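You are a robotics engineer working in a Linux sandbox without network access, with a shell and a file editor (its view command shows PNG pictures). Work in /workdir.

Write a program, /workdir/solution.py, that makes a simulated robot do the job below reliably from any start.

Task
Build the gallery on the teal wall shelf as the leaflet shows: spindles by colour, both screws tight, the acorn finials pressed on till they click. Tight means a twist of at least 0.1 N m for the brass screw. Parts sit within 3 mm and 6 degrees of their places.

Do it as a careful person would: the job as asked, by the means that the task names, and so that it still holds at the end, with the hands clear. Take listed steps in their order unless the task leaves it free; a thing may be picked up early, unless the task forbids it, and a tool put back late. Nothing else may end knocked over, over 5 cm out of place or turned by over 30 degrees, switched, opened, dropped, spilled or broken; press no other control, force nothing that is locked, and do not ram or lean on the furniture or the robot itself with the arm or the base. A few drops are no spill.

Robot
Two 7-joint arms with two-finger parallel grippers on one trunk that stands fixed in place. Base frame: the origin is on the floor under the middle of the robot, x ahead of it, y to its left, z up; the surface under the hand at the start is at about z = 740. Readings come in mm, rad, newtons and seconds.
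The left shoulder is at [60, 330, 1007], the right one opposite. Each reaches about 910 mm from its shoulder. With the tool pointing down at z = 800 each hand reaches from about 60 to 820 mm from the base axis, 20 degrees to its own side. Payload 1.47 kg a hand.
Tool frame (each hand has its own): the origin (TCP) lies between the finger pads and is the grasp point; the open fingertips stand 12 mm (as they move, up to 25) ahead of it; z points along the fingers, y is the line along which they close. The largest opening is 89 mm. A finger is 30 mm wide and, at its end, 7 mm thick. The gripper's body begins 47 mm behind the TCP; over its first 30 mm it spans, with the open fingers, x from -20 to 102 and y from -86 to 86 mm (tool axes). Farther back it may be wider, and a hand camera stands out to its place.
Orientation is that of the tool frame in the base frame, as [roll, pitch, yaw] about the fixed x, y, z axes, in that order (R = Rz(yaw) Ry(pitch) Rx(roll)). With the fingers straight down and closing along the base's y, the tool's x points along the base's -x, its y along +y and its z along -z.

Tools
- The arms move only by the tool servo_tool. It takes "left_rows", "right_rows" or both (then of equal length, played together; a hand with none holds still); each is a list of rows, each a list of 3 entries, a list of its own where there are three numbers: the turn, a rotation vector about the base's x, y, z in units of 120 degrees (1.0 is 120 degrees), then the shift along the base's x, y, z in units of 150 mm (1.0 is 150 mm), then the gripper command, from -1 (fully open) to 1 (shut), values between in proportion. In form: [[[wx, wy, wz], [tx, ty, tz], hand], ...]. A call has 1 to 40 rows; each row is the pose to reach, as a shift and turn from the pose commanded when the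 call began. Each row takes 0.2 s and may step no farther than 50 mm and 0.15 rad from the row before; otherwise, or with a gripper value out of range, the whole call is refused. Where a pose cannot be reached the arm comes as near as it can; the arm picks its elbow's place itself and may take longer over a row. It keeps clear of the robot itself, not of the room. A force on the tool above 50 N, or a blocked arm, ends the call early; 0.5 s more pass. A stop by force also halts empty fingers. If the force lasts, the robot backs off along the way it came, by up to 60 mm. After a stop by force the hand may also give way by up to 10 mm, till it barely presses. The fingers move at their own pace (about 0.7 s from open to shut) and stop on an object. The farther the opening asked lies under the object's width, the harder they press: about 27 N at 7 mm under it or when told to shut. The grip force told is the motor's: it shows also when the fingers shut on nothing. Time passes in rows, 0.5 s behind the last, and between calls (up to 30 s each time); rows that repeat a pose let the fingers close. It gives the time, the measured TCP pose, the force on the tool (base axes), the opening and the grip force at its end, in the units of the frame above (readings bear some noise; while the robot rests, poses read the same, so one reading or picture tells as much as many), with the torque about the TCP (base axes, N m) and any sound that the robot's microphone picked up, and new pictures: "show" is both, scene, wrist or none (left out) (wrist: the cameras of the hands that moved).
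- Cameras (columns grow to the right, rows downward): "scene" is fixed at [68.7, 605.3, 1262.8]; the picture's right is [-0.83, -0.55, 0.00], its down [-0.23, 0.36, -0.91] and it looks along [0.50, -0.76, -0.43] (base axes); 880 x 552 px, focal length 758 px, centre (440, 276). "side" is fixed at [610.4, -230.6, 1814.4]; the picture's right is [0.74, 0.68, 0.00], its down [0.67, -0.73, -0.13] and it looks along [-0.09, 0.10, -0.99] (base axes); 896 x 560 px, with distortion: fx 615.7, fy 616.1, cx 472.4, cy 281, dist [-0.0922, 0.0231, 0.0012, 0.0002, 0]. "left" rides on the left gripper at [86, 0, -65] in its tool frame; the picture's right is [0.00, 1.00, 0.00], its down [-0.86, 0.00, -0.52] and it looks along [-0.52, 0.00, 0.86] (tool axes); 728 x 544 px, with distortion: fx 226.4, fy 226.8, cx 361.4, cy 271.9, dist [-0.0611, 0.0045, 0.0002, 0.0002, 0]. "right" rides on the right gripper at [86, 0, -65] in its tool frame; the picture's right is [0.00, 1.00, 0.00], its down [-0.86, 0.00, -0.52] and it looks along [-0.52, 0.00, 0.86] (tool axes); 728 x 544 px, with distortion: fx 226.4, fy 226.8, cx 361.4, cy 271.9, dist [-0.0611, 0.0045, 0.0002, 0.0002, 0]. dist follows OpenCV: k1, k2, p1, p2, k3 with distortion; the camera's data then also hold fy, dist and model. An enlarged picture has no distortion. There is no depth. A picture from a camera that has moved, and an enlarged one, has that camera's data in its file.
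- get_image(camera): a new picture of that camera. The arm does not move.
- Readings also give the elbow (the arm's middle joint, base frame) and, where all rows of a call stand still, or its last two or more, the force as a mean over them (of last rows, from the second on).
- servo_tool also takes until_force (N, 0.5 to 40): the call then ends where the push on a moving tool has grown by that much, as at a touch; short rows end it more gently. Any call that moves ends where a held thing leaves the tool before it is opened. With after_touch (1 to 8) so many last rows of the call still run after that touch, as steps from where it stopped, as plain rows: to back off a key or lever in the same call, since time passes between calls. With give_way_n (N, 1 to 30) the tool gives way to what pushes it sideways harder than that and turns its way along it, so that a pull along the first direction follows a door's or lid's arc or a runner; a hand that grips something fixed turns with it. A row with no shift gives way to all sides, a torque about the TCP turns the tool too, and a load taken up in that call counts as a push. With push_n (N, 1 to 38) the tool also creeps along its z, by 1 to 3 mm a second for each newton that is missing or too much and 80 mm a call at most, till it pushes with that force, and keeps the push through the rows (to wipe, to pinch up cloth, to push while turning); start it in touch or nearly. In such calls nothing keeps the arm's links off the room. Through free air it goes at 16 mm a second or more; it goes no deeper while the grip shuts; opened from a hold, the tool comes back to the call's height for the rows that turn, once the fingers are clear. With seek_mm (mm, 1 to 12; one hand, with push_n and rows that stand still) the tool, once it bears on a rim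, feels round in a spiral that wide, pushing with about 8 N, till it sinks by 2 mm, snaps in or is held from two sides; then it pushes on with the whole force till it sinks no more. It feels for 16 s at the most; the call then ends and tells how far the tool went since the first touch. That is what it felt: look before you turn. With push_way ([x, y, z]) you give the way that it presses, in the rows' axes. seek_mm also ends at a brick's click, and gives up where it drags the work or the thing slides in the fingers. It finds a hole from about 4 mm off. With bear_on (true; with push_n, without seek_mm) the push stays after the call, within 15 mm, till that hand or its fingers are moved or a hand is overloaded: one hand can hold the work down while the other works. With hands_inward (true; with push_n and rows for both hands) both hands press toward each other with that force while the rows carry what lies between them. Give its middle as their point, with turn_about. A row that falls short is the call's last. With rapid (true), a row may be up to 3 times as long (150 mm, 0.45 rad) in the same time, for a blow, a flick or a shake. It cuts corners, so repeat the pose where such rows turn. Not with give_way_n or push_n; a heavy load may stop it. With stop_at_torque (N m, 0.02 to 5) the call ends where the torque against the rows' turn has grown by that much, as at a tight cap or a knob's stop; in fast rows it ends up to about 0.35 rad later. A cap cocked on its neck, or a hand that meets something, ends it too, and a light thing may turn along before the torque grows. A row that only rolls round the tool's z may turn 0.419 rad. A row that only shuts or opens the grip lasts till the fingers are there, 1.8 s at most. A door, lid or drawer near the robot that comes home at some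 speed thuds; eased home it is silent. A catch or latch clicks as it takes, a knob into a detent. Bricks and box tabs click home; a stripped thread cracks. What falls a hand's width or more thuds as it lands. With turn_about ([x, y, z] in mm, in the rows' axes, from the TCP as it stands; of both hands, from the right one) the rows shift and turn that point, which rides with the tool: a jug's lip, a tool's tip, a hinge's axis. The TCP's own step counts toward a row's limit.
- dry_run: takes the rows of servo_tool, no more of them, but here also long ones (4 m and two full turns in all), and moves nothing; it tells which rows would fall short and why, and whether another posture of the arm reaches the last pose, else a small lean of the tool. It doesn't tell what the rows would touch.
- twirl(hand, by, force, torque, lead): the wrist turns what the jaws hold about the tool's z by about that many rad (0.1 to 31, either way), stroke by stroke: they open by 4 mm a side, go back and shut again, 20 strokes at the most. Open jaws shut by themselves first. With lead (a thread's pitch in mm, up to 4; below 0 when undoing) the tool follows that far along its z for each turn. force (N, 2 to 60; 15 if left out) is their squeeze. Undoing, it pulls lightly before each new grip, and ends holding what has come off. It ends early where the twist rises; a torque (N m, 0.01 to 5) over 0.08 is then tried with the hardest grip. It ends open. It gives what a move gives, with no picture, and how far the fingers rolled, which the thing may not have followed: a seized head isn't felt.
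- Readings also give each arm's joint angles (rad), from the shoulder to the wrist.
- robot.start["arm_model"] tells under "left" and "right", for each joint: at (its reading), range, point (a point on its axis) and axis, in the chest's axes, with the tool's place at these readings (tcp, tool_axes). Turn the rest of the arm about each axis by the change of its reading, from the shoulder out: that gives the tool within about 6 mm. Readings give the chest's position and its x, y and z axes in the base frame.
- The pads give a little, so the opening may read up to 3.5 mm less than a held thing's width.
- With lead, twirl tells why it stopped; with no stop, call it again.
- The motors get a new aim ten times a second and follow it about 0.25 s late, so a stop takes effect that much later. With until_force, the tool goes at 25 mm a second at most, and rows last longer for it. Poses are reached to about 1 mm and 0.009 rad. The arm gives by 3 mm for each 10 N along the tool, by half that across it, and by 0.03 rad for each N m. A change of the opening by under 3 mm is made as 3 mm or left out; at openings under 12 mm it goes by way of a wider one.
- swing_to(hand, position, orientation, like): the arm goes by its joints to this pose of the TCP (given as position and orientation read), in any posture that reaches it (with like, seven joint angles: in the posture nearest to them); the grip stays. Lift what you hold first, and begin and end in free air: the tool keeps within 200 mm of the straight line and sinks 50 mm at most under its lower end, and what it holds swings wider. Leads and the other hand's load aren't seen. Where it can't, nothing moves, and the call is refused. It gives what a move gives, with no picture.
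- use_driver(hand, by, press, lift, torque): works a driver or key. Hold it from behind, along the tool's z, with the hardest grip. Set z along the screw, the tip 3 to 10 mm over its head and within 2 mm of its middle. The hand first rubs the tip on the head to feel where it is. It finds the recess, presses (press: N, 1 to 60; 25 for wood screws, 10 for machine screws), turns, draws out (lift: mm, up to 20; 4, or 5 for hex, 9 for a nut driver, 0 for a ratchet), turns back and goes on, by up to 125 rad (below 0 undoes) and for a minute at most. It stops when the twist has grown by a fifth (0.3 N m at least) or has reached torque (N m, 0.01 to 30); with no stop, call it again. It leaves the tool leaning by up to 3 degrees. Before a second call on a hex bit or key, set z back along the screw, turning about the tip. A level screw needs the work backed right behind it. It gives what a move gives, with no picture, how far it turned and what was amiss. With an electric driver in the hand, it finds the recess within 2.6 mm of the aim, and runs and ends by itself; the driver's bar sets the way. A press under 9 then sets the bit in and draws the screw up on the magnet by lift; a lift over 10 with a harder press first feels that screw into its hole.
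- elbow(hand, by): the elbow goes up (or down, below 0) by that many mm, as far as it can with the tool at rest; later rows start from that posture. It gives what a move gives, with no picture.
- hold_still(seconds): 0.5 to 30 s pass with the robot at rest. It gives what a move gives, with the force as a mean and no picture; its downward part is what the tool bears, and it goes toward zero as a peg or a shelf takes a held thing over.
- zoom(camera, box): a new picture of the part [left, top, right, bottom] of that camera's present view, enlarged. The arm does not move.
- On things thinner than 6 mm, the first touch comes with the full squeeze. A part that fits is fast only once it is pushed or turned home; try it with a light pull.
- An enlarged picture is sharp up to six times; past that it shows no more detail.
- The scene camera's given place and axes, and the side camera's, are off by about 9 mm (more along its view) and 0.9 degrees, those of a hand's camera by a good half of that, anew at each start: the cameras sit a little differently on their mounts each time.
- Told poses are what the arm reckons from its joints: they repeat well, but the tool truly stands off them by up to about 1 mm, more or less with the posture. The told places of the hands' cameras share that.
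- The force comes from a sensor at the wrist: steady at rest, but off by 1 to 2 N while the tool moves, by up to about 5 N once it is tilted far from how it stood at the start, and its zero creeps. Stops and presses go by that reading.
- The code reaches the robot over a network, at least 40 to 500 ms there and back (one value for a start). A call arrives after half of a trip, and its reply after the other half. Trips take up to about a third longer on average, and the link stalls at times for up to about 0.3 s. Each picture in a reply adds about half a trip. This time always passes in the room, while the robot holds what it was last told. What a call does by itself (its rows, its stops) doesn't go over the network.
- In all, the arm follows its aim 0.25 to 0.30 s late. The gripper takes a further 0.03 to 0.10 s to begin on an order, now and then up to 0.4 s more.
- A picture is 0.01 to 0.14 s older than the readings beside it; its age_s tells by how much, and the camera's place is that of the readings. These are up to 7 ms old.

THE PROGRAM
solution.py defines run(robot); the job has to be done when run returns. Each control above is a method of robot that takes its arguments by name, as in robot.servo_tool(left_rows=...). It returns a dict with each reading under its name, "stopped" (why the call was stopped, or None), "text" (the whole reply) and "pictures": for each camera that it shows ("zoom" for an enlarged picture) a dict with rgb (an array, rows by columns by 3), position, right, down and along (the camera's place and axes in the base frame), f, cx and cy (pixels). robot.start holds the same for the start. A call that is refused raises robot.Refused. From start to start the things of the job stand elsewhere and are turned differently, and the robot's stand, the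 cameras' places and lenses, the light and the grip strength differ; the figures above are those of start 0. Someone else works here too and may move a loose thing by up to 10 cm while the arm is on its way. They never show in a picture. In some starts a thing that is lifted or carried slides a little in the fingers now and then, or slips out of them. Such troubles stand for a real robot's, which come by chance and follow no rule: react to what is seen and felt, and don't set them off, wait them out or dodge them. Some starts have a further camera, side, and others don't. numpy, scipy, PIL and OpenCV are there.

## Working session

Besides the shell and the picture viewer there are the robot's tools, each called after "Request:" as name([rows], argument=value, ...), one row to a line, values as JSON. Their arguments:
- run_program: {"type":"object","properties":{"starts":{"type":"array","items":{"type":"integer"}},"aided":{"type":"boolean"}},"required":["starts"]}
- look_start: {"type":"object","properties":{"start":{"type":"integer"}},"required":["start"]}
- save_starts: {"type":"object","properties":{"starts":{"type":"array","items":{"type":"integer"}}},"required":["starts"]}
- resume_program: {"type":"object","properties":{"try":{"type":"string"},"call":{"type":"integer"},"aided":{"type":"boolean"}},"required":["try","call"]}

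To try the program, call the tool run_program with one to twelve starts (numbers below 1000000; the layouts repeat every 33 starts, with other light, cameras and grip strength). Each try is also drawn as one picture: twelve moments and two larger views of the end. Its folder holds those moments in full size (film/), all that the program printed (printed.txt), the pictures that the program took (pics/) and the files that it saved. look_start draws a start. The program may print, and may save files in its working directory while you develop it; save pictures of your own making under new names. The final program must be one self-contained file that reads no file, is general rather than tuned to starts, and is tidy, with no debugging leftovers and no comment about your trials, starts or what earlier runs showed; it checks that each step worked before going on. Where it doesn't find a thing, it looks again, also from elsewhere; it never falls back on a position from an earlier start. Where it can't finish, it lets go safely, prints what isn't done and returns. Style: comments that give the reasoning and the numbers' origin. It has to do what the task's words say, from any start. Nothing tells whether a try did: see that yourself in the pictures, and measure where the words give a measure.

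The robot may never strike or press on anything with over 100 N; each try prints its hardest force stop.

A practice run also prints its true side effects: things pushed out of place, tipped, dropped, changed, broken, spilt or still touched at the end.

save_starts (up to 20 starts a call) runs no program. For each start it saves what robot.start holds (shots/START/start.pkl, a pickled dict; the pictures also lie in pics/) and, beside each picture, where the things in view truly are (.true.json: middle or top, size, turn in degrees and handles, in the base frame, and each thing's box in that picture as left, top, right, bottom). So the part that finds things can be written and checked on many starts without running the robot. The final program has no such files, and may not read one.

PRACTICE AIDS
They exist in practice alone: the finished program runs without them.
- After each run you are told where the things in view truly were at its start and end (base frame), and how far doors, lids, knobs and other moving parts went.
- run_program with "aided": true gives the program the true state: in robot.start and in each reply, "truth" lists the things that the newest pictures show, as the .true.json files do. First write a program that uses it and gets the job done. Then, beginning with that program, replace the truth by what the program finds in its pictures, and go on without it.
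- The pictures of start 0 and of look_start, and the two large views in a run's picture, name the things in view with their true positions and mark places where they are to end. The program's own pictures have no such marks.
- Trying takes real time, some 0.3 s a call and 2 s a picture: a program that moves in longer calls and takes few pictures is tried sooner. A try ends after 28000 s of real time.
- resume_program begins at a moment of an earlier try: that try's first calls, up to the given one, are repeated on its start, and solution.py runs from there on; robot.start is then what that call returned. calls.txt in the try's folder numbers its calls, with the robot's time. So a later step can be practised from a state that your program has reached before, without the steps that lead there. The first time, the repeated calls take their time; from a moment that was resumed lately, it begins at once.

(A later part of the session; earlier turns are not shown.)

```bash
cd /workdir; wc src/*.py; ls dev runs | head -150
```

```text
   101    432   2900 src/a_head.py
   283   2043  15329 src/b_shapes.py
   295   1885  15145 src/c_vision.py
   426   2759  22225 src/d_arm.py
   133    886   6589 src/e_calib.py
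   294   2108  16897 src/f_world.py
   282   2182  15884 src/g_plan.py
   431   2822  24984 src/h_job.py
   177   1389  10295 src/i_screws.py
   160    841   7482 src/j_run.py
  2582  17347 137730 total
dev:
cpw.py
ed.py
hooks.py
ld.py
lg.sh
main.py
mkworld.py
prof.py
res.sh
survey.py
t1.py
t10.py
t2.py
t3.py
t4.py
t5.py
t6.py
t7.py
t8.py
t9.py
t_cal.py
t_col.py
t_col2.py
t_cr.py
t_det.py
t_dr.py
t_dr2.py
t_fol.py
t_h.py
t_hh.py
t_m.py
t_mo.py
t_obs.py
t_obs2.py
t_plan.py
t_prof.py
t_q.py
t_q2.py
t_sc.py
t_seat.py
t_sw.py
t_tip.py
t_tip2.py
t_tow.py
t_tow2.py
t_v.py
t_why.py
t_why2.py
t_why3.py
x_cp.py
x_dr.py
x_res.py
x_tq.py
x_tw.py

runs:
002_start0
003_start0
004_start0
005_start0
006_start0
006_start1
006_start2
006_start3
007_start0
007_start1
008_start1
009_start0
009_start1
009_start10
009_start11
009_start12
009_start14
009_start15
009_start18
009_start2
009_start7
009_start8
009_start9
010_start14
010_start9
011_start14
011_start9
012_start10
012_start14
012_start7
012_start9
013_start14
014_start14
015_start14
016_start14
017_start14
018_start14
019_start14
020_start14
021_start14
022_start14
023_start0
023_start10
023_start11
023_start13
023_start2
023_start3
023_start4
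023_start5
023_start6
023_start7
023_start8
023_start9
024_start0
024_start1
024_start10
024_start11
024_start12
024_start14
024_start15
024_start16
024_start17
024_start18
024_start19
024_start7
col.pkl
```

```bash
cd /workdir; cat src/i_screws.py
```

```text
# ---------------------------------------------------------------------------------------------
# The screws: run down by the fingers, tightened with the screwdriver
# ---------------------------------------------------------------------------------------------
# On the 11 mm head the fingers slip at 0.1 to 0.13 N m, too near the twist asked for. The driver
# cannot be gripped from behind as it lies, nor reached so over the far screws. It is held across
# its handle instead and swung like a spanner, for the last part of a turn.

HEAD = SCREW_LENGTH - SHANK
FINGER_TWIST = 0.07  # N m; a screw that runs free takes under 0.04
DRIVER_TWIST = 0.15  # N m; the 0.1 that is asked for, and 0.05 for the noise of two readings
HOVER = 40.0  # with the driver's tip this far over a head, the camera sees the two apart
BLADES = 12 * DEG  # the driver rests on one of its handle's flats, with the blades at this angle to the vertical
PLAY = 3 * DEG  # from being in line with the slots, the blades turn this far before they bear


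def over_screw(arm, head):
    """The fingers pointing down at the head, tilted only as far as reach demands, the last joint mid-range."""
    for tilt in np.arange(0, 8.1, 0.5) * DEG:
        axes = tool_axes(azimuth(head - arm.shoulder), tilt)
        q, _ = arm.posture(frame(axes, head - (finger_tip(19) + 8) * axes[:, 2]))
        if q is not None and q[3] > STRETCHED + 0.15:
            q = np.r_[q[:6], 0]
            return arm.forward(q)[0] @ frame(origin=8 * UP), q
    raise Trouble("a screw is out of reach")


def run_down(bench, seats, _):
    """Twirls a screw down with the fingertips until they slip on its head."""
    seat = seats[0]
    arm, solids = bench.arm_for(seat.rim), bench.world.solids()
    pose, q = over_screw(arm, seat.rim)
    arm.set_grip(23)
    arm.go_over(shifted(pose, 20 * UP), q, solids, insist=True)
    # The head has to be on the tool's axis, and the pads begin 1.3 mm above the fingertips, which must
    # therefore skim the rail. A picture gives the one, a touch the other.
    view = arm.look_at(seat.rim, 35)
    pose = shifted(pose, bench.measure_seat(view, Seat(FINIALS, frame(origin=seat.rim), HEAD))[:3, 3] - seat.rim)
    arm.move(shifted(pose, 5 * UP))
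    if not arm.line(shifted(pose, -5 * UP), 2, until_force=2.5) or arm.pose[2, 3] > pose[2, 3] + 3:
        raise Trouble("the fingertips did not find the rail")
    log('touch', arm.pose[:3, 3] - pose[:3, 3], yt(pose))
    pose[2, 3] = arm.pose[2, 3]

    def roll(to, start_height, end_height):
        angles = np.linspace(azimuth((inverse(pose) @ arm.aimed)[:, 0]), to, 14)
        heights = np.linspace(start_height, end_height, 14)
        arm.servo([shifted(pose @ frame(rz(angle)), height * UP) for angle, height in zip(angles, heights)])

    def twist():
        return arm.call("hold_still", seconds=1.0)[f"{arm.name}_ft_torque"][2]

    # Six turns of the 1 mm thread make nine strokes of 4 rad, in each of which the head sinks by 0.64 mm.
    # The first turns can bind and feel like the end, so the twist counts only from the seventh stroke on.
    for stroke in range(15):
        roll(-2.0, 0.9, 0.9)
        arm.set_grip(0)
        if abs(arm.opening - HOLDS[SCREW][0].width) < 2:
            roll(2.0, 0.9, 0.3)
        gripping = twist()
        arm.set_grip(23)
        felt = gripping - twist()
        log('stroke', stroke, '%.3f' % felt, yaws_of(arm, seat))
        if stroke >= 6 and felt > FINGER_TWIST:
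            break
    arm.rise(25)
    down = Seat(SCREWS, shifted(seat.pose, (seat.entry - SHANK) * UP), SHANK)
    down.thing = seat.thing
    found = bench.look_into(down, arm)
    if found is None:
        bench.vacate(seat, None)
    if not down.has(found):
        raise Trouble("a screw does not run down")
    seat.pose, seat.entry, seat.thing.pose = down.pose, down.entry, down.pose


def find_cross(view, seat, others):
    """The middle of the top of a screw's head, and the azimuth of its cross."""
    guesses = [shifted(seat.pose, way) for way in np.vstack([np.zeros(3), circle(1.5, 6), circle(3, 10)])]
    poses = [fit(SCREW, guess, [view], (1, 1, 0.1, 0.005, 0.005, 0.01), 1.2, others=others, pivot=seat.rim) for guess in guesses]
    share, pose = max(((agreement(SCREW, pose, [view], others, 0.17)[0], pose) for pose in poses), key=lambda f: f[0])
    log('head', share, pose[:3, 3] - seat.pose[:3, 3])
    if share < 0.6:
        raise Trouble("a screw's head is not down on the rail")
    top = apply(pose, SCREW_LENGTH * UP)
    # The four slots notch the head's flat top out to a radius of 3.5 mm; the driver may hide one of them.
    slots, face = (np.mean([sample(view.lab, view.project(top + circle(r, 96))[None])[0] for r in radii], 0)
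                   for radii in ((3.1, 3.35), (4.0, 4.2)))
    quarters = np.sort(np.linalg.norm(slots - face, axis=1).reshape(4, -1), 0)[:3].mean(0)
    return top, np.angle(quarters @ np.exp(2j * np.pi * np.arange(24) / 24)) / 4


def measure_driver(view, held, blades, head):
    """The upright driver's pose in the tool frame. It pivots between the pads, so its tip is looked for."""
    pose, found = view.tool @ held, []
    mistakable = drum(5.5, (-5, 5)).moved(frame(origin=view.onto(view.project(head[None]), pose[2, 3])[0]))
    plan = Plan([view], pose[:3, 3], 32, 0.2, skip=mistakable)
    for pivot in np.arange(-10, 10.1, 2):
        score, tip = plan.slide(DRIVER_TIP, pose @ frame(rz(blades), pivot * EX), 2.2, pieces=100)
        tip = fit(DRIVER_TIP, tip, [view], (0.4, 0.4, 0.01, 1e-3, 1e-3, 1e-3), 0.8)
        found.append((score * agreement(DRIVER_TIP, tip, [view], tolerance=0.12)[0] - 0.002 * abs(pivot), tip[:3, 3]))
    tip = max(found, key=lambda option: option[0])[1]
    log('driver', '%.2f' % max(f[0] for f in found), apply(inverse(view.tool), tip), np.array([f[0] for f in found]))
    grip = apply(pose, np.mean(HOLDS[DRIVER][0].zone) * UP)
    return inverse(view.tool) @ frame(turn(np.cross(pose[:3, 2], unit(grip - tip))) @ pose[:3, :3], tip)


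def plan_swing(arm, held, top, flanks, solids):
    """The easiest swing that takes the blades through one of the azimuths `flanks`.

    Gives the driver's azimuth at its start, its size, and the arm's posture to start from.
    """
    best = np.inf, None
    for (before, beyond, price), flank in itertools.product(((18, 22, 0), (12, 18, 1), (8, 14, 2.5), (25, 12, 3)), flanks):
        start, size = flank + before * DEG, (before + beyond) * DEG
        poses = [frame(rz(angle), top) @ inverse(held) for angle in np.linspace(start, start - size, 5)]
        postures, tried = arm.postures(poses[0]), []
        costs = price + arm.strain(postures) + 0.1 * np.linalg.norm(postures - arm.joints, axis=1)
        for cost, q in sorted(zip(costs, postures), key=lambda option: option[0]):
            if cost < best[0] and all(np.abs(q - other).max() > 0.3 for other in tried):
                tried.append(q)
                path = [q]
                for a, b in zip(poses, poses[1:]):
                    path.append(None if path[-1] is None else arm.follow(a, b, path[-1]))
                if all(q is not None and q[3] > STRETCHED + 0.2 and arm.link_room(q, solids) > 0 for q in path):
                    cost += np.ptp(arm.strain(path)) + 0.5 * np.linalg.norm(np.diff(path, axis=0), axis=1).sum()
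                    best = min(best, (cost, (start, size, q)), key=lambda option: option[0])
    if best[1] is None:
        raise Trouble("the arm has no room to swing the screwdriver")
    log('swing', '%.1f %.0f %.0f' % (best[0], best[1][0] / DEG, best[1][1] / DEG), best[1][2])
    return best[1]


def tighten(bench, errand, seat):
    """Turns a finger-tight screw on with the driver, which the errand's hand holds, until it feels the twist."""
    arm, solids = errand.arm, bench.world.solids()
    rail = next(thing for thing in bench.world.things if thing.kind is RAILS)

    def with_tip_at(point, angle):
        return frame(rz(angle), point) @ inverse(errand.held)

    def look_from_start(top, flanks, blades):
        angle, size, q = plan_swing(arm, errand.held, top, flanks, solids)
        arm.go_over(with_tip_at(top + HOVER * UP, angle), q, solids, insist=True)
        view = arm.look(np.vstack([apply(arm.pose @ errand.held, [(0, 0, 0), (0, 0, 118)]), top + circle(25, 8)]))
        top, cross = find_cross(view, seat, rail.solids + DRIVER.solids.moved(view.tool @ errand.held))
        errand.held = measure_driver(view, errand.held, blades, top)
        log('CROSS', cross / DEG, yaws_of(arm, seat))
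        return angle, size, top, cross

    def swing(by, **options):
        """Swings about the tip and gives the twist at rest; in motion the reading is up to 0.1 N m off."""
        start, count = arm.aimed, int(abs(by) / 0.05) + 1
        tip = (start @ errand.held)[:3, 3]
        arm.servo([turned(start, by * share * UP, tip) for share in np.arange(1, count + 1) / count], **options)
        log('swung', arm.reply['stopped'], (arm.pose @ errand.held)[:3, 3] - top)
        arm.call("hold_still", seconds=1.5)
        log('twist', arm.value('ft_torque'), arm.value('wrist_force'))
        return arm.value("ft_torque")[2]

    _, _, top, cross = look_from_start(seat.rim + HEAD * UP, np.arange(12) * 30 * DEG, BLADES)
    for blades in BLADES + np.array([0, 0, 30, -30, 15, -15, 45]) * DEG:  # the handle may have rolled to another flat
        angle, size, top, cross = look_from_start(top, cross - blades - PLAY + np.arange(4) * np.pi / 2, blades)
        arm.move(with_tip_at(top + 4 * UP, angle), 6)
        arm.line(with_tip_at(top - 12 * UP, angle), 2, until_force=4)
        log('tip at', (arm.pose @ errand.held)[:3, 3] - top)
        arm.line(shifted(arm.aimed, -4 * UP))  # the arm's give makes this 6 N, which keeps the tip in the recess
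        # A tip that still bore on the slots would lift the gallery, whose posts stand loose in the shelf.
        # Five degrees back it is free in its play, which also gives the sensor's zero.
        twist = swing(-size, stop_at_torque=0.5) - swing(5 * DEG)
        arm.rise(15, 3)
        log('TWIST', twist, yaws_of(arm, seat))
        if twist > DRIVER_TWIST:
            seat.fast = True
            return arm.rise(HOVER - 15)
    raise Trouble("the screwdriver does not get a screw tight")
```

```bash
cd /workdir; cat src/h_job.py
```

```text
# ---------------------------------------------------------------------------------------------
# Looking, taking and putting
# ---------------------------------------------------------------------------------------------

ALONG_X = np.array([-20, 0, 20, 160, 180, 200]) * DEG  # hand yaws that lay the picture's long side along the board
# The pushes in N that end a descent. The arm's lag adds some 10 N, and the fingers hold 20 N by friction.
PUSH = {POST: 10, FERRULE: 6, SPINDLE: 10, RAIL: 10, SCREW: 8, FINIAL: 5}
FINIAL_PRESS = 18  # N; a finial clicks at 13 to 15
SEATED = 1.5  # a part that stops short by more than this stands on the rim; the lowest rim is 3 mm high


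def tool_for(seat_pose, shape, held, tool):
    """The pose nearest to `tool` that has the held part at the seat."""
    part = tool @ held
    axis = np.cross(part[:3, 2], seat_pose[:3, 2])
    part = turned(part, unit(axis) * angle_between(part[:3, 2], seat_pose[:3, 2]), part[:3, 3])
    if shape.profile is None:
        period = 2 * np.pi / len(HOLDS[shape][0].faces)
        twist = azimuth((inverse(part) @ seat_pose)[:, 0])
        part = part @ frame(rz((twist + period / 2) % period - period / 2))
    return frame(part[:3, :3], seat_pose[:3, 3]) @ inverse(held)


def furthest_move(shape, a, b):
    """How far the part's outline lies apart at two poses; a turned part may spin."""
    points = shape.points * ((1, 1, 1) if shape.profile is None else (0, 0, 1))
    return float(np.linalg.norm(apply(a, points) - apply(b, points), axis=1).max())


def measure_held(errand, view, others=Solids()):
    """Measures how the part lies in the fingers, where its weight or a push may have slid or swung it.

    One picture cannot tell a shift along the line of sight, so once the part has been seen in the
    hand, any change is put down to a slide up or down.
    """
    tool, held = view.tool, errand.held
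    down, first_down = (unit(-pose[2, :3] * (1, 0, 1)) for pose in (tool, errand.pick))
    ways = [down] + [first_down] * (not errand.measured and angle_between(down, first_down) > 0.3)
    spread = (0.25, 0.3, 1.5, 0.01, 0.03, 0.01) if errand.measured else (0.7, 0.4, 0.7, 0.01, 0.03, 0.01)
    axes = tool[:3, :3] @ np.stack([np.cross(EY, down), EY, down], 1)
    grip = apply(held, np.mean(errand.hold.zone) * UP)
    for slides, swings, enough in ((range(-4, 11, 2), [0], 0.82), (range(-8, 27, 2), [0, -8, 8, -16, 16], 0.72)):
        guesses = [(0.06 * bool(slide or swing), tool @ shifted(turned(held, swing * DEG * EY, grip), slide * way))
                   for way, slide, swing in itertools.product(ways, slides, swings)]
        share, pose = best_fit(errand.thing.shape, guesses, view, spread, others, axes=axes)
        log('held', '%.2f' % share, apply(inverse(tool) @ pose, errand.thing.shape.middle) - apply(held, errand.thing.shape.middle), turn_between(held, inverse(tool) @ pose) / DEG)
        if share > enough:
            errand.held, errand.measured = inverse(tool) @ pose, True
            errand.arm.load = apply(errand.held, errand.thing.shape.points)
            return
    raise Trouble(f"the {errand.thing.kind.name} is not seen in the fingers")


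def feel_in(arm, goal, force, spots):
    """Lowers the tool to the goal; where its load lands on the rim, it tries again at the next of the spots.

    The fits are closer than the arm's repeatability of some 0.4 mm. Spot 0 is the goal itself, and
    the others wind outward from it like a sunflower's seeds. Gives how far short it ended.
    """
    for k in spots:
        aside = shifted(goal, 0.35 * np.sqrt(k) * rz(2.4 * k) @ EX)
        if k:
            arm.line(shifted(aside, (arm.pose[2, 3] - goal[2, 3] + 1.5) * UP))
        arm.line(shifted(aside, -(2 + 0.4 * force) * UP), 2, until_force=force)
        short = arm.pose[2, 3] - goal[2, 3]
        log('peck', k, arm.pose[:3, 3] - goal[:3, 3], arm.value('wrist_force'))
        if short < SEATED:
            break
    return short


class Bench:
    """The two arms and what they know of the place."""

    def __init__(self, robot):
        self.left, self.right = self.arms = [Arm(robot, "left"), Arm(robot, "right")]
        self.world, self.steps = None, []
        self.focus = np.array([560, -80, 770.0])  # the place last worked at
        self.shelf_in_doubt = False
        self.homes = {}  # where the things that are not built in were first taken from

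    # ----- looking

    def survey(self, arm, solids):
        """Four pictures from above that cover this arm's half of the board and the table around it."""
        views = []
        for x, y in ((-110, 70), (90, 70), (90, 340), (-110, 340)):
            centre = apply(self.world.shelf, (x, arm.side * y, -SHELF_HEIGHT))
            arm.look_from_above(centre, 340, solids, yaws=ALONG_X)
            views.append(arm.look_at(centre, 175))
        arm.park(solids)
        return views

    def get_ready(self, setbacks):
        """Finds the shelf, calibrates both hands on it and takes stock. Each new try starts from another place."""
        ground, middle = unknown_ground(), np.array([520, -80, 770.0]) + 90 * bool(setbacks) * rz(2.4 * len(setbacks)) @ EX
        self.left.park(ground)
        self.right.look_from_above(middle, 370, ground, yaws=ALONG_X)
        shelf = find_shelf(self.right.look_at(middle + 40 * EX, 420))
        self.world = world = World(calibrate(self.right, shelf))
        views = self.survey(self.right, ground)
        self.left.mount.offset = self.left.mount.offset + world.shelf[:3, 3] - calibrate(self.left, world.shelf)[:3, 3]
        views += self.survey(self.left, ground)
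        world.find_board(views)
        world.find_long(RAILS, views, world.shelf[:3, 3], 400)
        world.find_long(DRIVERS, views, world.shelf[:3, 3], 400)
        world.find_long(LEAFLETS, views, apply(world.shelf, (330, 0, 0)), 200)
        for thing in world.find_small(views):  # each gets a close look before it is gripped
            if thing.merit > LIKELY / 2 and world.lacks(thing.kind) and world.has_room_for(thing):
                world.things.append(thing)
        self.steps = leaflet_steps(world.shelf)

    def make_way_for(self, arm):
        (self.left if arm is self.right else self.right).park(self.world.solids())

    def arm_for(self, point):
        arm = min(self.arms, key=lambda arm: np.linalg.norm(arm.shoulder - point))
        self.make_way_for(arm)
        return arm

    def look_about(self, place, height, effort=6):
        """Takes in what lies about that place."""
        arm = self.arm_for(place)
        arm.look_from_above(place, height, self.world.solids())
        view = arm.look_at(place, 0.55 * height)
        self.world.observe(view, arm.look_at, effort)
        return view

    def search(self, kind, height):
        """Looks the table over patch by patch, the nearest first, until one more of that kind is known."""
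        world, views, known = self.world, [], len(self.world.loose(kind))
        patches = [apply(world.shelf, (x, y, -SHELF_HEIGHT)) for x in (-160, 0, 170) for y in range(-450, 451, 180)]
        for patch in [self.focus] + sorted(patches, key=lambda patch: np.linalg.norm(patch - self.focus)):
            with contextlib.suppress(Trouble):
                views.append(self.look_about(np.r_[patch[:2], world.board_top], height, 12 * (kind in SMALL_KINDS)))
                if kind in LONG_KINDS:
                    world.find_long(kind, views, world.shelf[:3, 3], 400)
            log('search', kind.name, patch, len(world.loose(kind)))
            if len(world.loose(kind)) > known:
                return

    def inspect(self, errand):
        """Looks at the errand's part from above, where it may have been moved; gives it and the camera's place."""
        arm, world, kind, place = errand.arm, self.world, errand.thing.kind, errand.thing.middle
        arm.look_from_above(place, 210, world.solids(), near=errand.q_pick)
        view = arm.look_at(place, NUDGE + 0.7 * kind.shape.radius * (kind in LONG_KINDS))
        world.observe(view, arm.look_at, 4)
        if kind in LONG_KINDS:
            world.find_long(kind, [view], place, NUDGE)
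        thing = min(world.loose(kind), key=lambda other: np.linalg.norm(other.middle - place), default=None)
        if thing is not None and np.linalg.norm(thing.middle - place) < 30:
            thing.set_aside = errand.thing.set_aside
            if kind in SMALL_KINDS:
                world.things.remove(thing)
                thing = world.second_look(thing, arm.look_at(thing.middle, kind.shape.radius + 10), [kind])
                world.things += [thing] if thing else []
            if thing is not None:
                log('inspect', thing.kind.name, thing.middle, thing.pose[:3, 2], np.array(thing.debug), 'moved', thing.middle - place)
                return thing, view.eye
        raise Trouble(f"the {kind.name} is not where it was")

    def follow_shelf(self):
        """Measures the shelf anew. It stands loose on its mat, and takes along what is built on it."""
        world, middle = self.world, apply(self.world.shelf, SHELF.middle * (1, 1, 0))
        arm = self.arm_for(middle)
        arm.look_from_above(middle, 270, world.solids())
        view = arm.look_at(middle, 230)
        guesses = [turned(world.shelf, twist * UP, middle) for twist in np.arange(-15, 15.1, 1) * DEG]
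        _, pose = Plan([view], middle, 330, 1.5).search(SHELF, guesses, NUDGE, pieces=200)[0]
        built = [thing for thing in world.things if thing.seat is not None]
        others = sum((thing.solids for thing in built), Solids()).moved(pose @ inverse(world.shelf))
        for reach in (4, 2):
            pose = fit(SHELF, pose, [view], (5, 5, 0.01, 1e-4, 1e-4, 0.03), reach, others=others)
        log('shelf', agreement(SHELF, pose, [view], others, 0.6), pose[:3, 3] - world.shelf[:3, 3], turn_between(world.shelf, pose) / DEG)
        if agreement(SHELF, pose, [view], others, 0.6)[0] < 0.6:
            raise Trouble("the shelf is not seen")
        if furthest_move(SHELF, world.shelf, pose) > 2.5:  # less may be the arm's own error
            for holder in built + sum(self.steps, []):
                holder.pose = pose @ inverse(world.shelf) @ holder.pose
            world.shelf = pose

    def measure_seat(self, view, seat, hiding=Solids()):
        """The seat's pose as this picture shows it, from the shelf and from what the part will touch there."""
        built = [(t.shape, t.pose) for t in self.world.things if t.seat is not None and t is not seat.thing]
        points = apply(seat.pose, seat.kind.shape.points)
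        built.append((SHELF, self.world.shelf))
        touched = [shape.solids.moved(pose).distance(points).min() < 2 for shape, pose in built]
        others = sum((shape.solids.moved(pose) for (shape, pose), it in zip(built, touched) if not it), hiding)
        group, spread = Group(list(itertools.compress(built, touched))), (1.5, 1.5, 0.3, 0.002, 0.002, 0.004)
        guesses = [(0, np.eye(4))] + [(0.15, frame(origin=way)) for way in circle(4.5, 6)]
        _, error = best_fit(group, guesses, view, spread, others, reach=3.5, pivot=seat.rim)
        error = fit(group, error, [view], spread, 1.5, others=others, pivot=seat.rim)
        share, length = agreement(group, error, [view], others)
        log('seat', np.array([share, length]), apply(error, seat.rim) - seat.rim, turn_between(np.eye(4), error) * 1e3)
        self.shelf_in_doubt |= share < 0.45 or np.linalg.norm(apply(error, seat.rim) - seat.rim) > 4
        if share < 0.45 or length < 25:
            raise Trouble(f"the place of a {seat.kind.name} is not seen")
        return error @ seat.pose

    def sight(self, seat, view):
        """The pose in which the picture shows the seat's part at or near its place, or None."""
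        shape, others = seat.kind.shape, self.world.solids(seat.thing).near(seat.rim, 200)
        try:
            seen = self.measure_seat(view, seat, shape.solids.grown(0.5).moved(seat.pose))
        except Trouble:
            return None
        guesses = [(0.05 * way.any(), shifted(seen, way)) for way in (0 * UP, *circle(2, 4), 2 * UP, 4 * UP, 7 * UP)]
        share, pose = best_fit(shape, guesses, view, (0.7, 0.7, 1, 0.03, 0.03, 0.03), others.moved(seen @ inverse(seat.pose)))
        log('SEATED?', seat.kind.name, '%.2f' % share, apply(pose, shape.middle) - apply(seen, shape.middle), turn_between(seen, pose) / DEG)
        return seat.pose @ inverse(seen) @ pose if share > 0.7 else None

    def face(self, seat):
        """Brings a camera in front of the seat and a little above, where nothing hides it; gives that arm."""
        arm, solids = self.arm_for(seat.rim), self.world.solids()
        for distance in (170, 220):
            eye = seat.rim + distance * self.world.shelf[:3, :3] @ unit(np.array([-1, 0, 0.8]))
            pose, q = arm.lookout(eye, seat.rim, solids)
            if pose is not None:
                arm.travel(pose, q, solids)
                return arm
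        raise Trouble(f"no camera gets a sight of the {seat.kind.name}")

    def look_into(self, seat, arm):
        """The pose of the seat's part, or None. What the first picture has against it, a second must bear out."""
        points = np.vstack([apply(seat.pose, seat.kind.shape.core), seat.rim + circle(35, 8)])
        pose = self.sight(seat, arm.look(points))
        return pose if seat.has(pose) else self.sight(seat, self.face(seat).look(points))

    def vacate(self, seat, pose):
        """The seat's part counts as loose again, at that pose if it was seen."""
        thing, seat.thing, seat.checked, self.focus = seat.thing, None, False, seat.rim
        thing.seat, thing.askew, thing.pose = None, True, thing.pose if pose is None else pose
        self.look_about(seat.rim, 220)
        raise Trouble(f"the {seat.kind.name} is not in its seat")

    def confirm(self, seat, arm):
        pose = self.look_into(seat, arm)
        if not seat.has(pose):
            self.vacate(seat, pose)

    # ----- taking a part

    def choose(self, seats, setbacks):
        """The handiest errand for one of the seats. What lies where there have been setbacks comes last."""
        def wanted():
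            return [thing for kind in kinds for thing in world.loose(kind)]

        def cheapest(things, seats):
            errands = [plan(self.arms, thing, [seat for seat in seats if seat.kind is thing.kind], world, self.arms)
                       for thing in things]
            return min(filter(None, errands), default=None, key=lambda errand: errand.cost - 3 * errand.thing.set_aside
                       + 4 * sum(np.linalg.norm(errand.thing.middle - place) < 15 for place in setbacks))

        world, kinds = self.world, list(dict.fromkeys(seat.kind for seat in seats))
        errand = cheapest(wanted(), seats)
        if errand is None:  # what is known may not lie quite as thought, and there may be more
            for thing in wanted():
                self.look_about(thing.middle, 200)
            for kind in list(filter(world.lacks, kinds))[:1]:
                self.search(kind, (300 if kind in LONG_KINDS else 220) + 40 * (len(setbacks) % 3))
            errand = cheapest(wanted(), seats)
        if errand is None:  # a neighbour may be in the fingers' way
            errand = cheapest([other for kind in (FERRULES, SCREWS, FINIALS) for other in world.loose(kind) if any(
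                0 < thing.solids.distance(other.middle[None])[0] < 45 for thing in wanted())], [])
        if errand is None:
            raise NoGrip(f"no {kinds[0].name} is found that can be gripped")
        return errand

    def approach(self, arm, thing, seats, last_eye):
        """Brings the open fingers over the part and measures it from there; gives the errand to go by."""
        world, shape = self.world, thing.shape
        sight = (last_eye - thing.middle) / (last_eye - thing.middle)[2]
        for _ in range(3):
            errand = plan([arm], thing, seats, world, self.arms)
            if errand is None:
                raise Trouble(f"no grip on the {thing.kind.name} has room")
            log('plan', arm.name, type(errand.hold).__name__, '%.1f' % errand.cost, errand.pick[:3, 3], yt(errand.pick), errand.opening, '->', errand.seat.pose[:3, 3], yt(errand.place))
            above = shifted(errand.pick, (thing.top + 15 - fingertip_height(errand.pick, errand.opening)) * UP)
            arm.set_grip(errand.opening)
            arm.go_over(above, errand.q_pick, world.solids())
            view, before = arm.look_at(thing.middle, shape.radius + 10), thing.pose
            # From above it is hard to tell whether a thing at the board's edge is on the board or beside it.
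            lifts = BOARD_THICKNESS * np.array([0, -0.5, 0.5, -1, 1])
            guesses = [(0.01 * abs(lift), shifted(before, lift * sight)) for lift in lifts]
            share, pose = best_fit(shape, guesses, view, (2, 2, 0.4, 0.04, 0.04, 0.1),
                                   world.solids(thing).near(thing.middle, 150), tolerance=0.45, reach=2.5)
            log('approach', apply(pose, shape.middle), pose[:3, 2], share, furthest_move(shape, before, pose))
            if share < 0.5:
                raise Trouble(f"the {thing.kind.name} is not under the fingers")
            thing.pose = pose
            if furthest_move(shape, before, pose) < 2:
                break
        errand.pick = shifted(errand.pick, (thing.middle - apply(before, shape.middle)) * (1, 1, 0))
        return errand

    def pick(self, errand):
        """Shuts the fingers on the part and notes how it lies in them."""
        arm, thing, above = errand.arm, errand.thing, errand.arm.aimed
        if arm.line(errand.pick, 8, until_force=4):
            if arm.pose[2, 3] - errand.pick[2, 3] > 2.5:
                arm.move(above)
                raise Trouble(f"the fingers met something at the {thing.kind.name}")
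            arm.rise(0.7)
        arm.set_grip(0)
        if abs(arm.opening - errand.hold.width) > 3:
            arm.set_grip(errand.opening)
            arm.move(above)
            raise Trouble(f"the fingers did not get the {thing.kind.name}")
        held = inverse(arm.pose) @ thing.pose
        if (errand.place @ held)[:3, 2] @ errand.seat.pose[:3, 2] < 0 and thing.shape is FERRULE:  # either end up
            held = held @ frame(ry(np.pi), FERRULE_HEIGHT * UP)
        log('picked', held[:3, 3], held[:3, 2], arm.value('wrist_force'))
        errand.pick, errand.held = arm.pose, errand.hold.squared(thing.shape, held)
        arm.load, thing.pose, thing.askew = apply(errand.held, thing.shape.points), arm.pose @ errand.held, False
        if thing.kind is DRIVERS:
            self.homes.setdefault(DRIVERS, thing.pose)
        self.world.things.remove(thing)

    @contextlib.contextmanager
    def holding(self, seats, setbacks):
        """Takes up a part for one of the seats, if need be after setting it or a neighbour aside.

        If it is still in the hand afterwards, it goes back.
        """
        for _ in range(4):
            errand = self.choose(seats, setbacks)
            self.focus = errand.thing.middle
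            self.make_way_for(errand.arm)
            thing, eye = self.inspect(errand)
            errand = self.approach(errand.arm, thing, [seat for seat in seats if seat.kind is thing.kind], eye)
            self.pick(errand)
            try:
                errand.arm.rise(40, 10)
                if errand.seat in seats:
                    yield errand
                    return
                self.set_aside(errand)
            finally:
                if errand.held is not None:
                    self.put_back(errand)
        raise Trouble(f"no grip takes a {seats[0].kind.name} to its place")

    # ----- putting it down

    def let_go(self, errand, pose):
        arm, thing = errand.arm, errand.thing
        arm.load, errand.held, thing.pose = np.zeros((0, 3)), None, pose
        self.world.things.append(thing)
        arm.set_grip(errand.hold.width + 2 * SLACK)
        arm.rise(max(thing.top + 15 - fingertip_height(arm.pose, arm.opening), 15))

    def put_back(self, errand):
        """Takes the part back to where it came from or, if it has slipped out, looks where it fell."""
        arm, thing = errand.arm, errand.thing
        with contextlib.suppress(Trouble):
            arm.rise(30)
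        for home in (self.homes.get(thing.kind, thing.pose), thing.pose, None):
            with contextlib.suppress(Trouble):
                if len(arm.load):
                    goal = shifted(arm.aimed, (self.world.table - apply(arm.aimed, arm.load)[:, 2].min()) * UP)
                    if home is not None:  # with no way back, it is set down right here
                        goal = tool_for(home, thing.shape, errand.held, errand.pick)
                        arm.go_over(shifted(goal, 40 * UP), errand.q_pick, self.world.solids())
                    feel_in(arm, goal, 3, range(8 if thing.shape is SPINDLE else 1))  # the rack has holes too
                    return self.let_go(errand, arm.pose @ errand.held)
        if errand.held is not None:
            self.focus, arm.load = np.r_[arm.pose[:2, 3], self.world.board_top], np.zeros((0, 3))
            arm.set_grip(FULL_OPENING / 2)
            self.look_about(self.focus, 260)

    def set_aside(self, errand):
        arm = errand.arm
        arm.go_over(shifted(errand.place, 25 * UP), errand.q_place, self.world.solids())
        arm.line(shifted(errand.place, -1 * UP), 5, until_force=3)
        errand.thing.set_aside = True
        self.let_go(errand, arm.pose @ errand.held)

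    def line_up(self, errand, seen):
        """Measures part and seat in one picture, so that the arm's error drops out; gives the seat's pose."""
        arm, seat, shape = errand.arm, errand.seat, errand.thing.shape
        hover = seat.hover - 40 * self.world.shelf[:3, 0] * (shape is RAIL)  # right over its seat, the rail hides it
        for _ in range(3):
            arm.move(shifted(tool_for(seen, shape, errand.held, arm.aimed), hover), 10)
            view = arm.look(np.vstack([apply(arm.pose @ errand.held, shape.points), seat.rim + circle(45, 8)]))
            measure_held(errand, view)
            part = view.tool @ errand.held
            seen = self.measure_seat(view, seat, shape.solids.grown(0.5).moved(part))
            if furthest_move(shape, part, shifted(tool_for(seen, shape, errand.held, arm.aimed) @ errand.held, hover)) < 4.5:
                break
        return seen

    def insert(self, errand):
        arm, seat, shape, seen = errand.arm, errand.seat, errand.thing.shape, errand.seat.pose
        in_front = 40 * self.world.shelf[:3, 0] * (shape is RAIL)
        above = shifted(tool_for(seen, shape, errand.held, errand.place), seat.hover - in_front)
        arm.go_over(above, errand.q_place, self.world.solids())
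        clicks, spots = arm.clicks, itertools.count(1)
        for attempt in range(6):
            seen = self.line_up(errand, seen)
            goal = tool_for(seen, shape, errand.held, arm.aimed)
            if shape is RAIL:
                arm.move(shifted(goal, seat.hover), 10)
            arm.move(shifted(goal, (seat.entry + 2) * UP), 6)
            if shape is FINIAL:  # its socket is a millimetre wider all round than the screw's head
                arm.line(shifted(goal, -3 * UP), 2, until_force=PUSH[shape])
                if arm.clicks == clicks:
                    arm.press(FINIAL_PRESS)
                if arm.clicks > clicks:
                    break
            elif shape is SCREW:  # each landing swings it a little between the pads, so it is looked at again
                feel_in(arm, goal, PUSH[shape], [max(attempt - 1, 0)])
            else:
                feel_in(arm, goal, PUSH[shape], [0, *itertools.islice(spots, 3)])
            # A part that stands on the rim may have slid up in the fingers while the tool went all the way.
            allowed = SEATED + 1.0 * (shape is FINIAL)
            if arm.pose[2, 3] - goal[2, 3] < allowed:
                view = arm.look(np.vstack([apply(arm.pose @ errand.held, shape.points), seat.rim + circle(25, 8)]))
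                with contextlib.suppress(Trouble):
                    measure_held(errand, view, self.world.solids().near(seat.rim, 150).moved(seen @ inverse(seat.pose)))
                if (arm.pose @ errand.held)[2, 3] - seen[2, 3] < allowed:
                    break
            arm.line(shifted(arm.aimed, (seen[2, 3] + seat.hover[2] - (arm.pose @ errand.held)[2, 3]) * UP), 10)
        else:
            raise Trouble(f"the {seat.kind.name} does not go in")
        log('INSERTED', seat.kind.name, (arm.pose @ errand.held)[:3, 3] - seen[:3, 3], arm.value('wrist_force'), arm.clicks - clicks)
        seat.thing, errand.thing.seat, seat.fast = errand.thing, seat, shape is FINIAL and arm.clicks > clicks
        self.let_go(errand, seat.pose)
        if not seat.fast:
            self.confirm(seat, arm)
```

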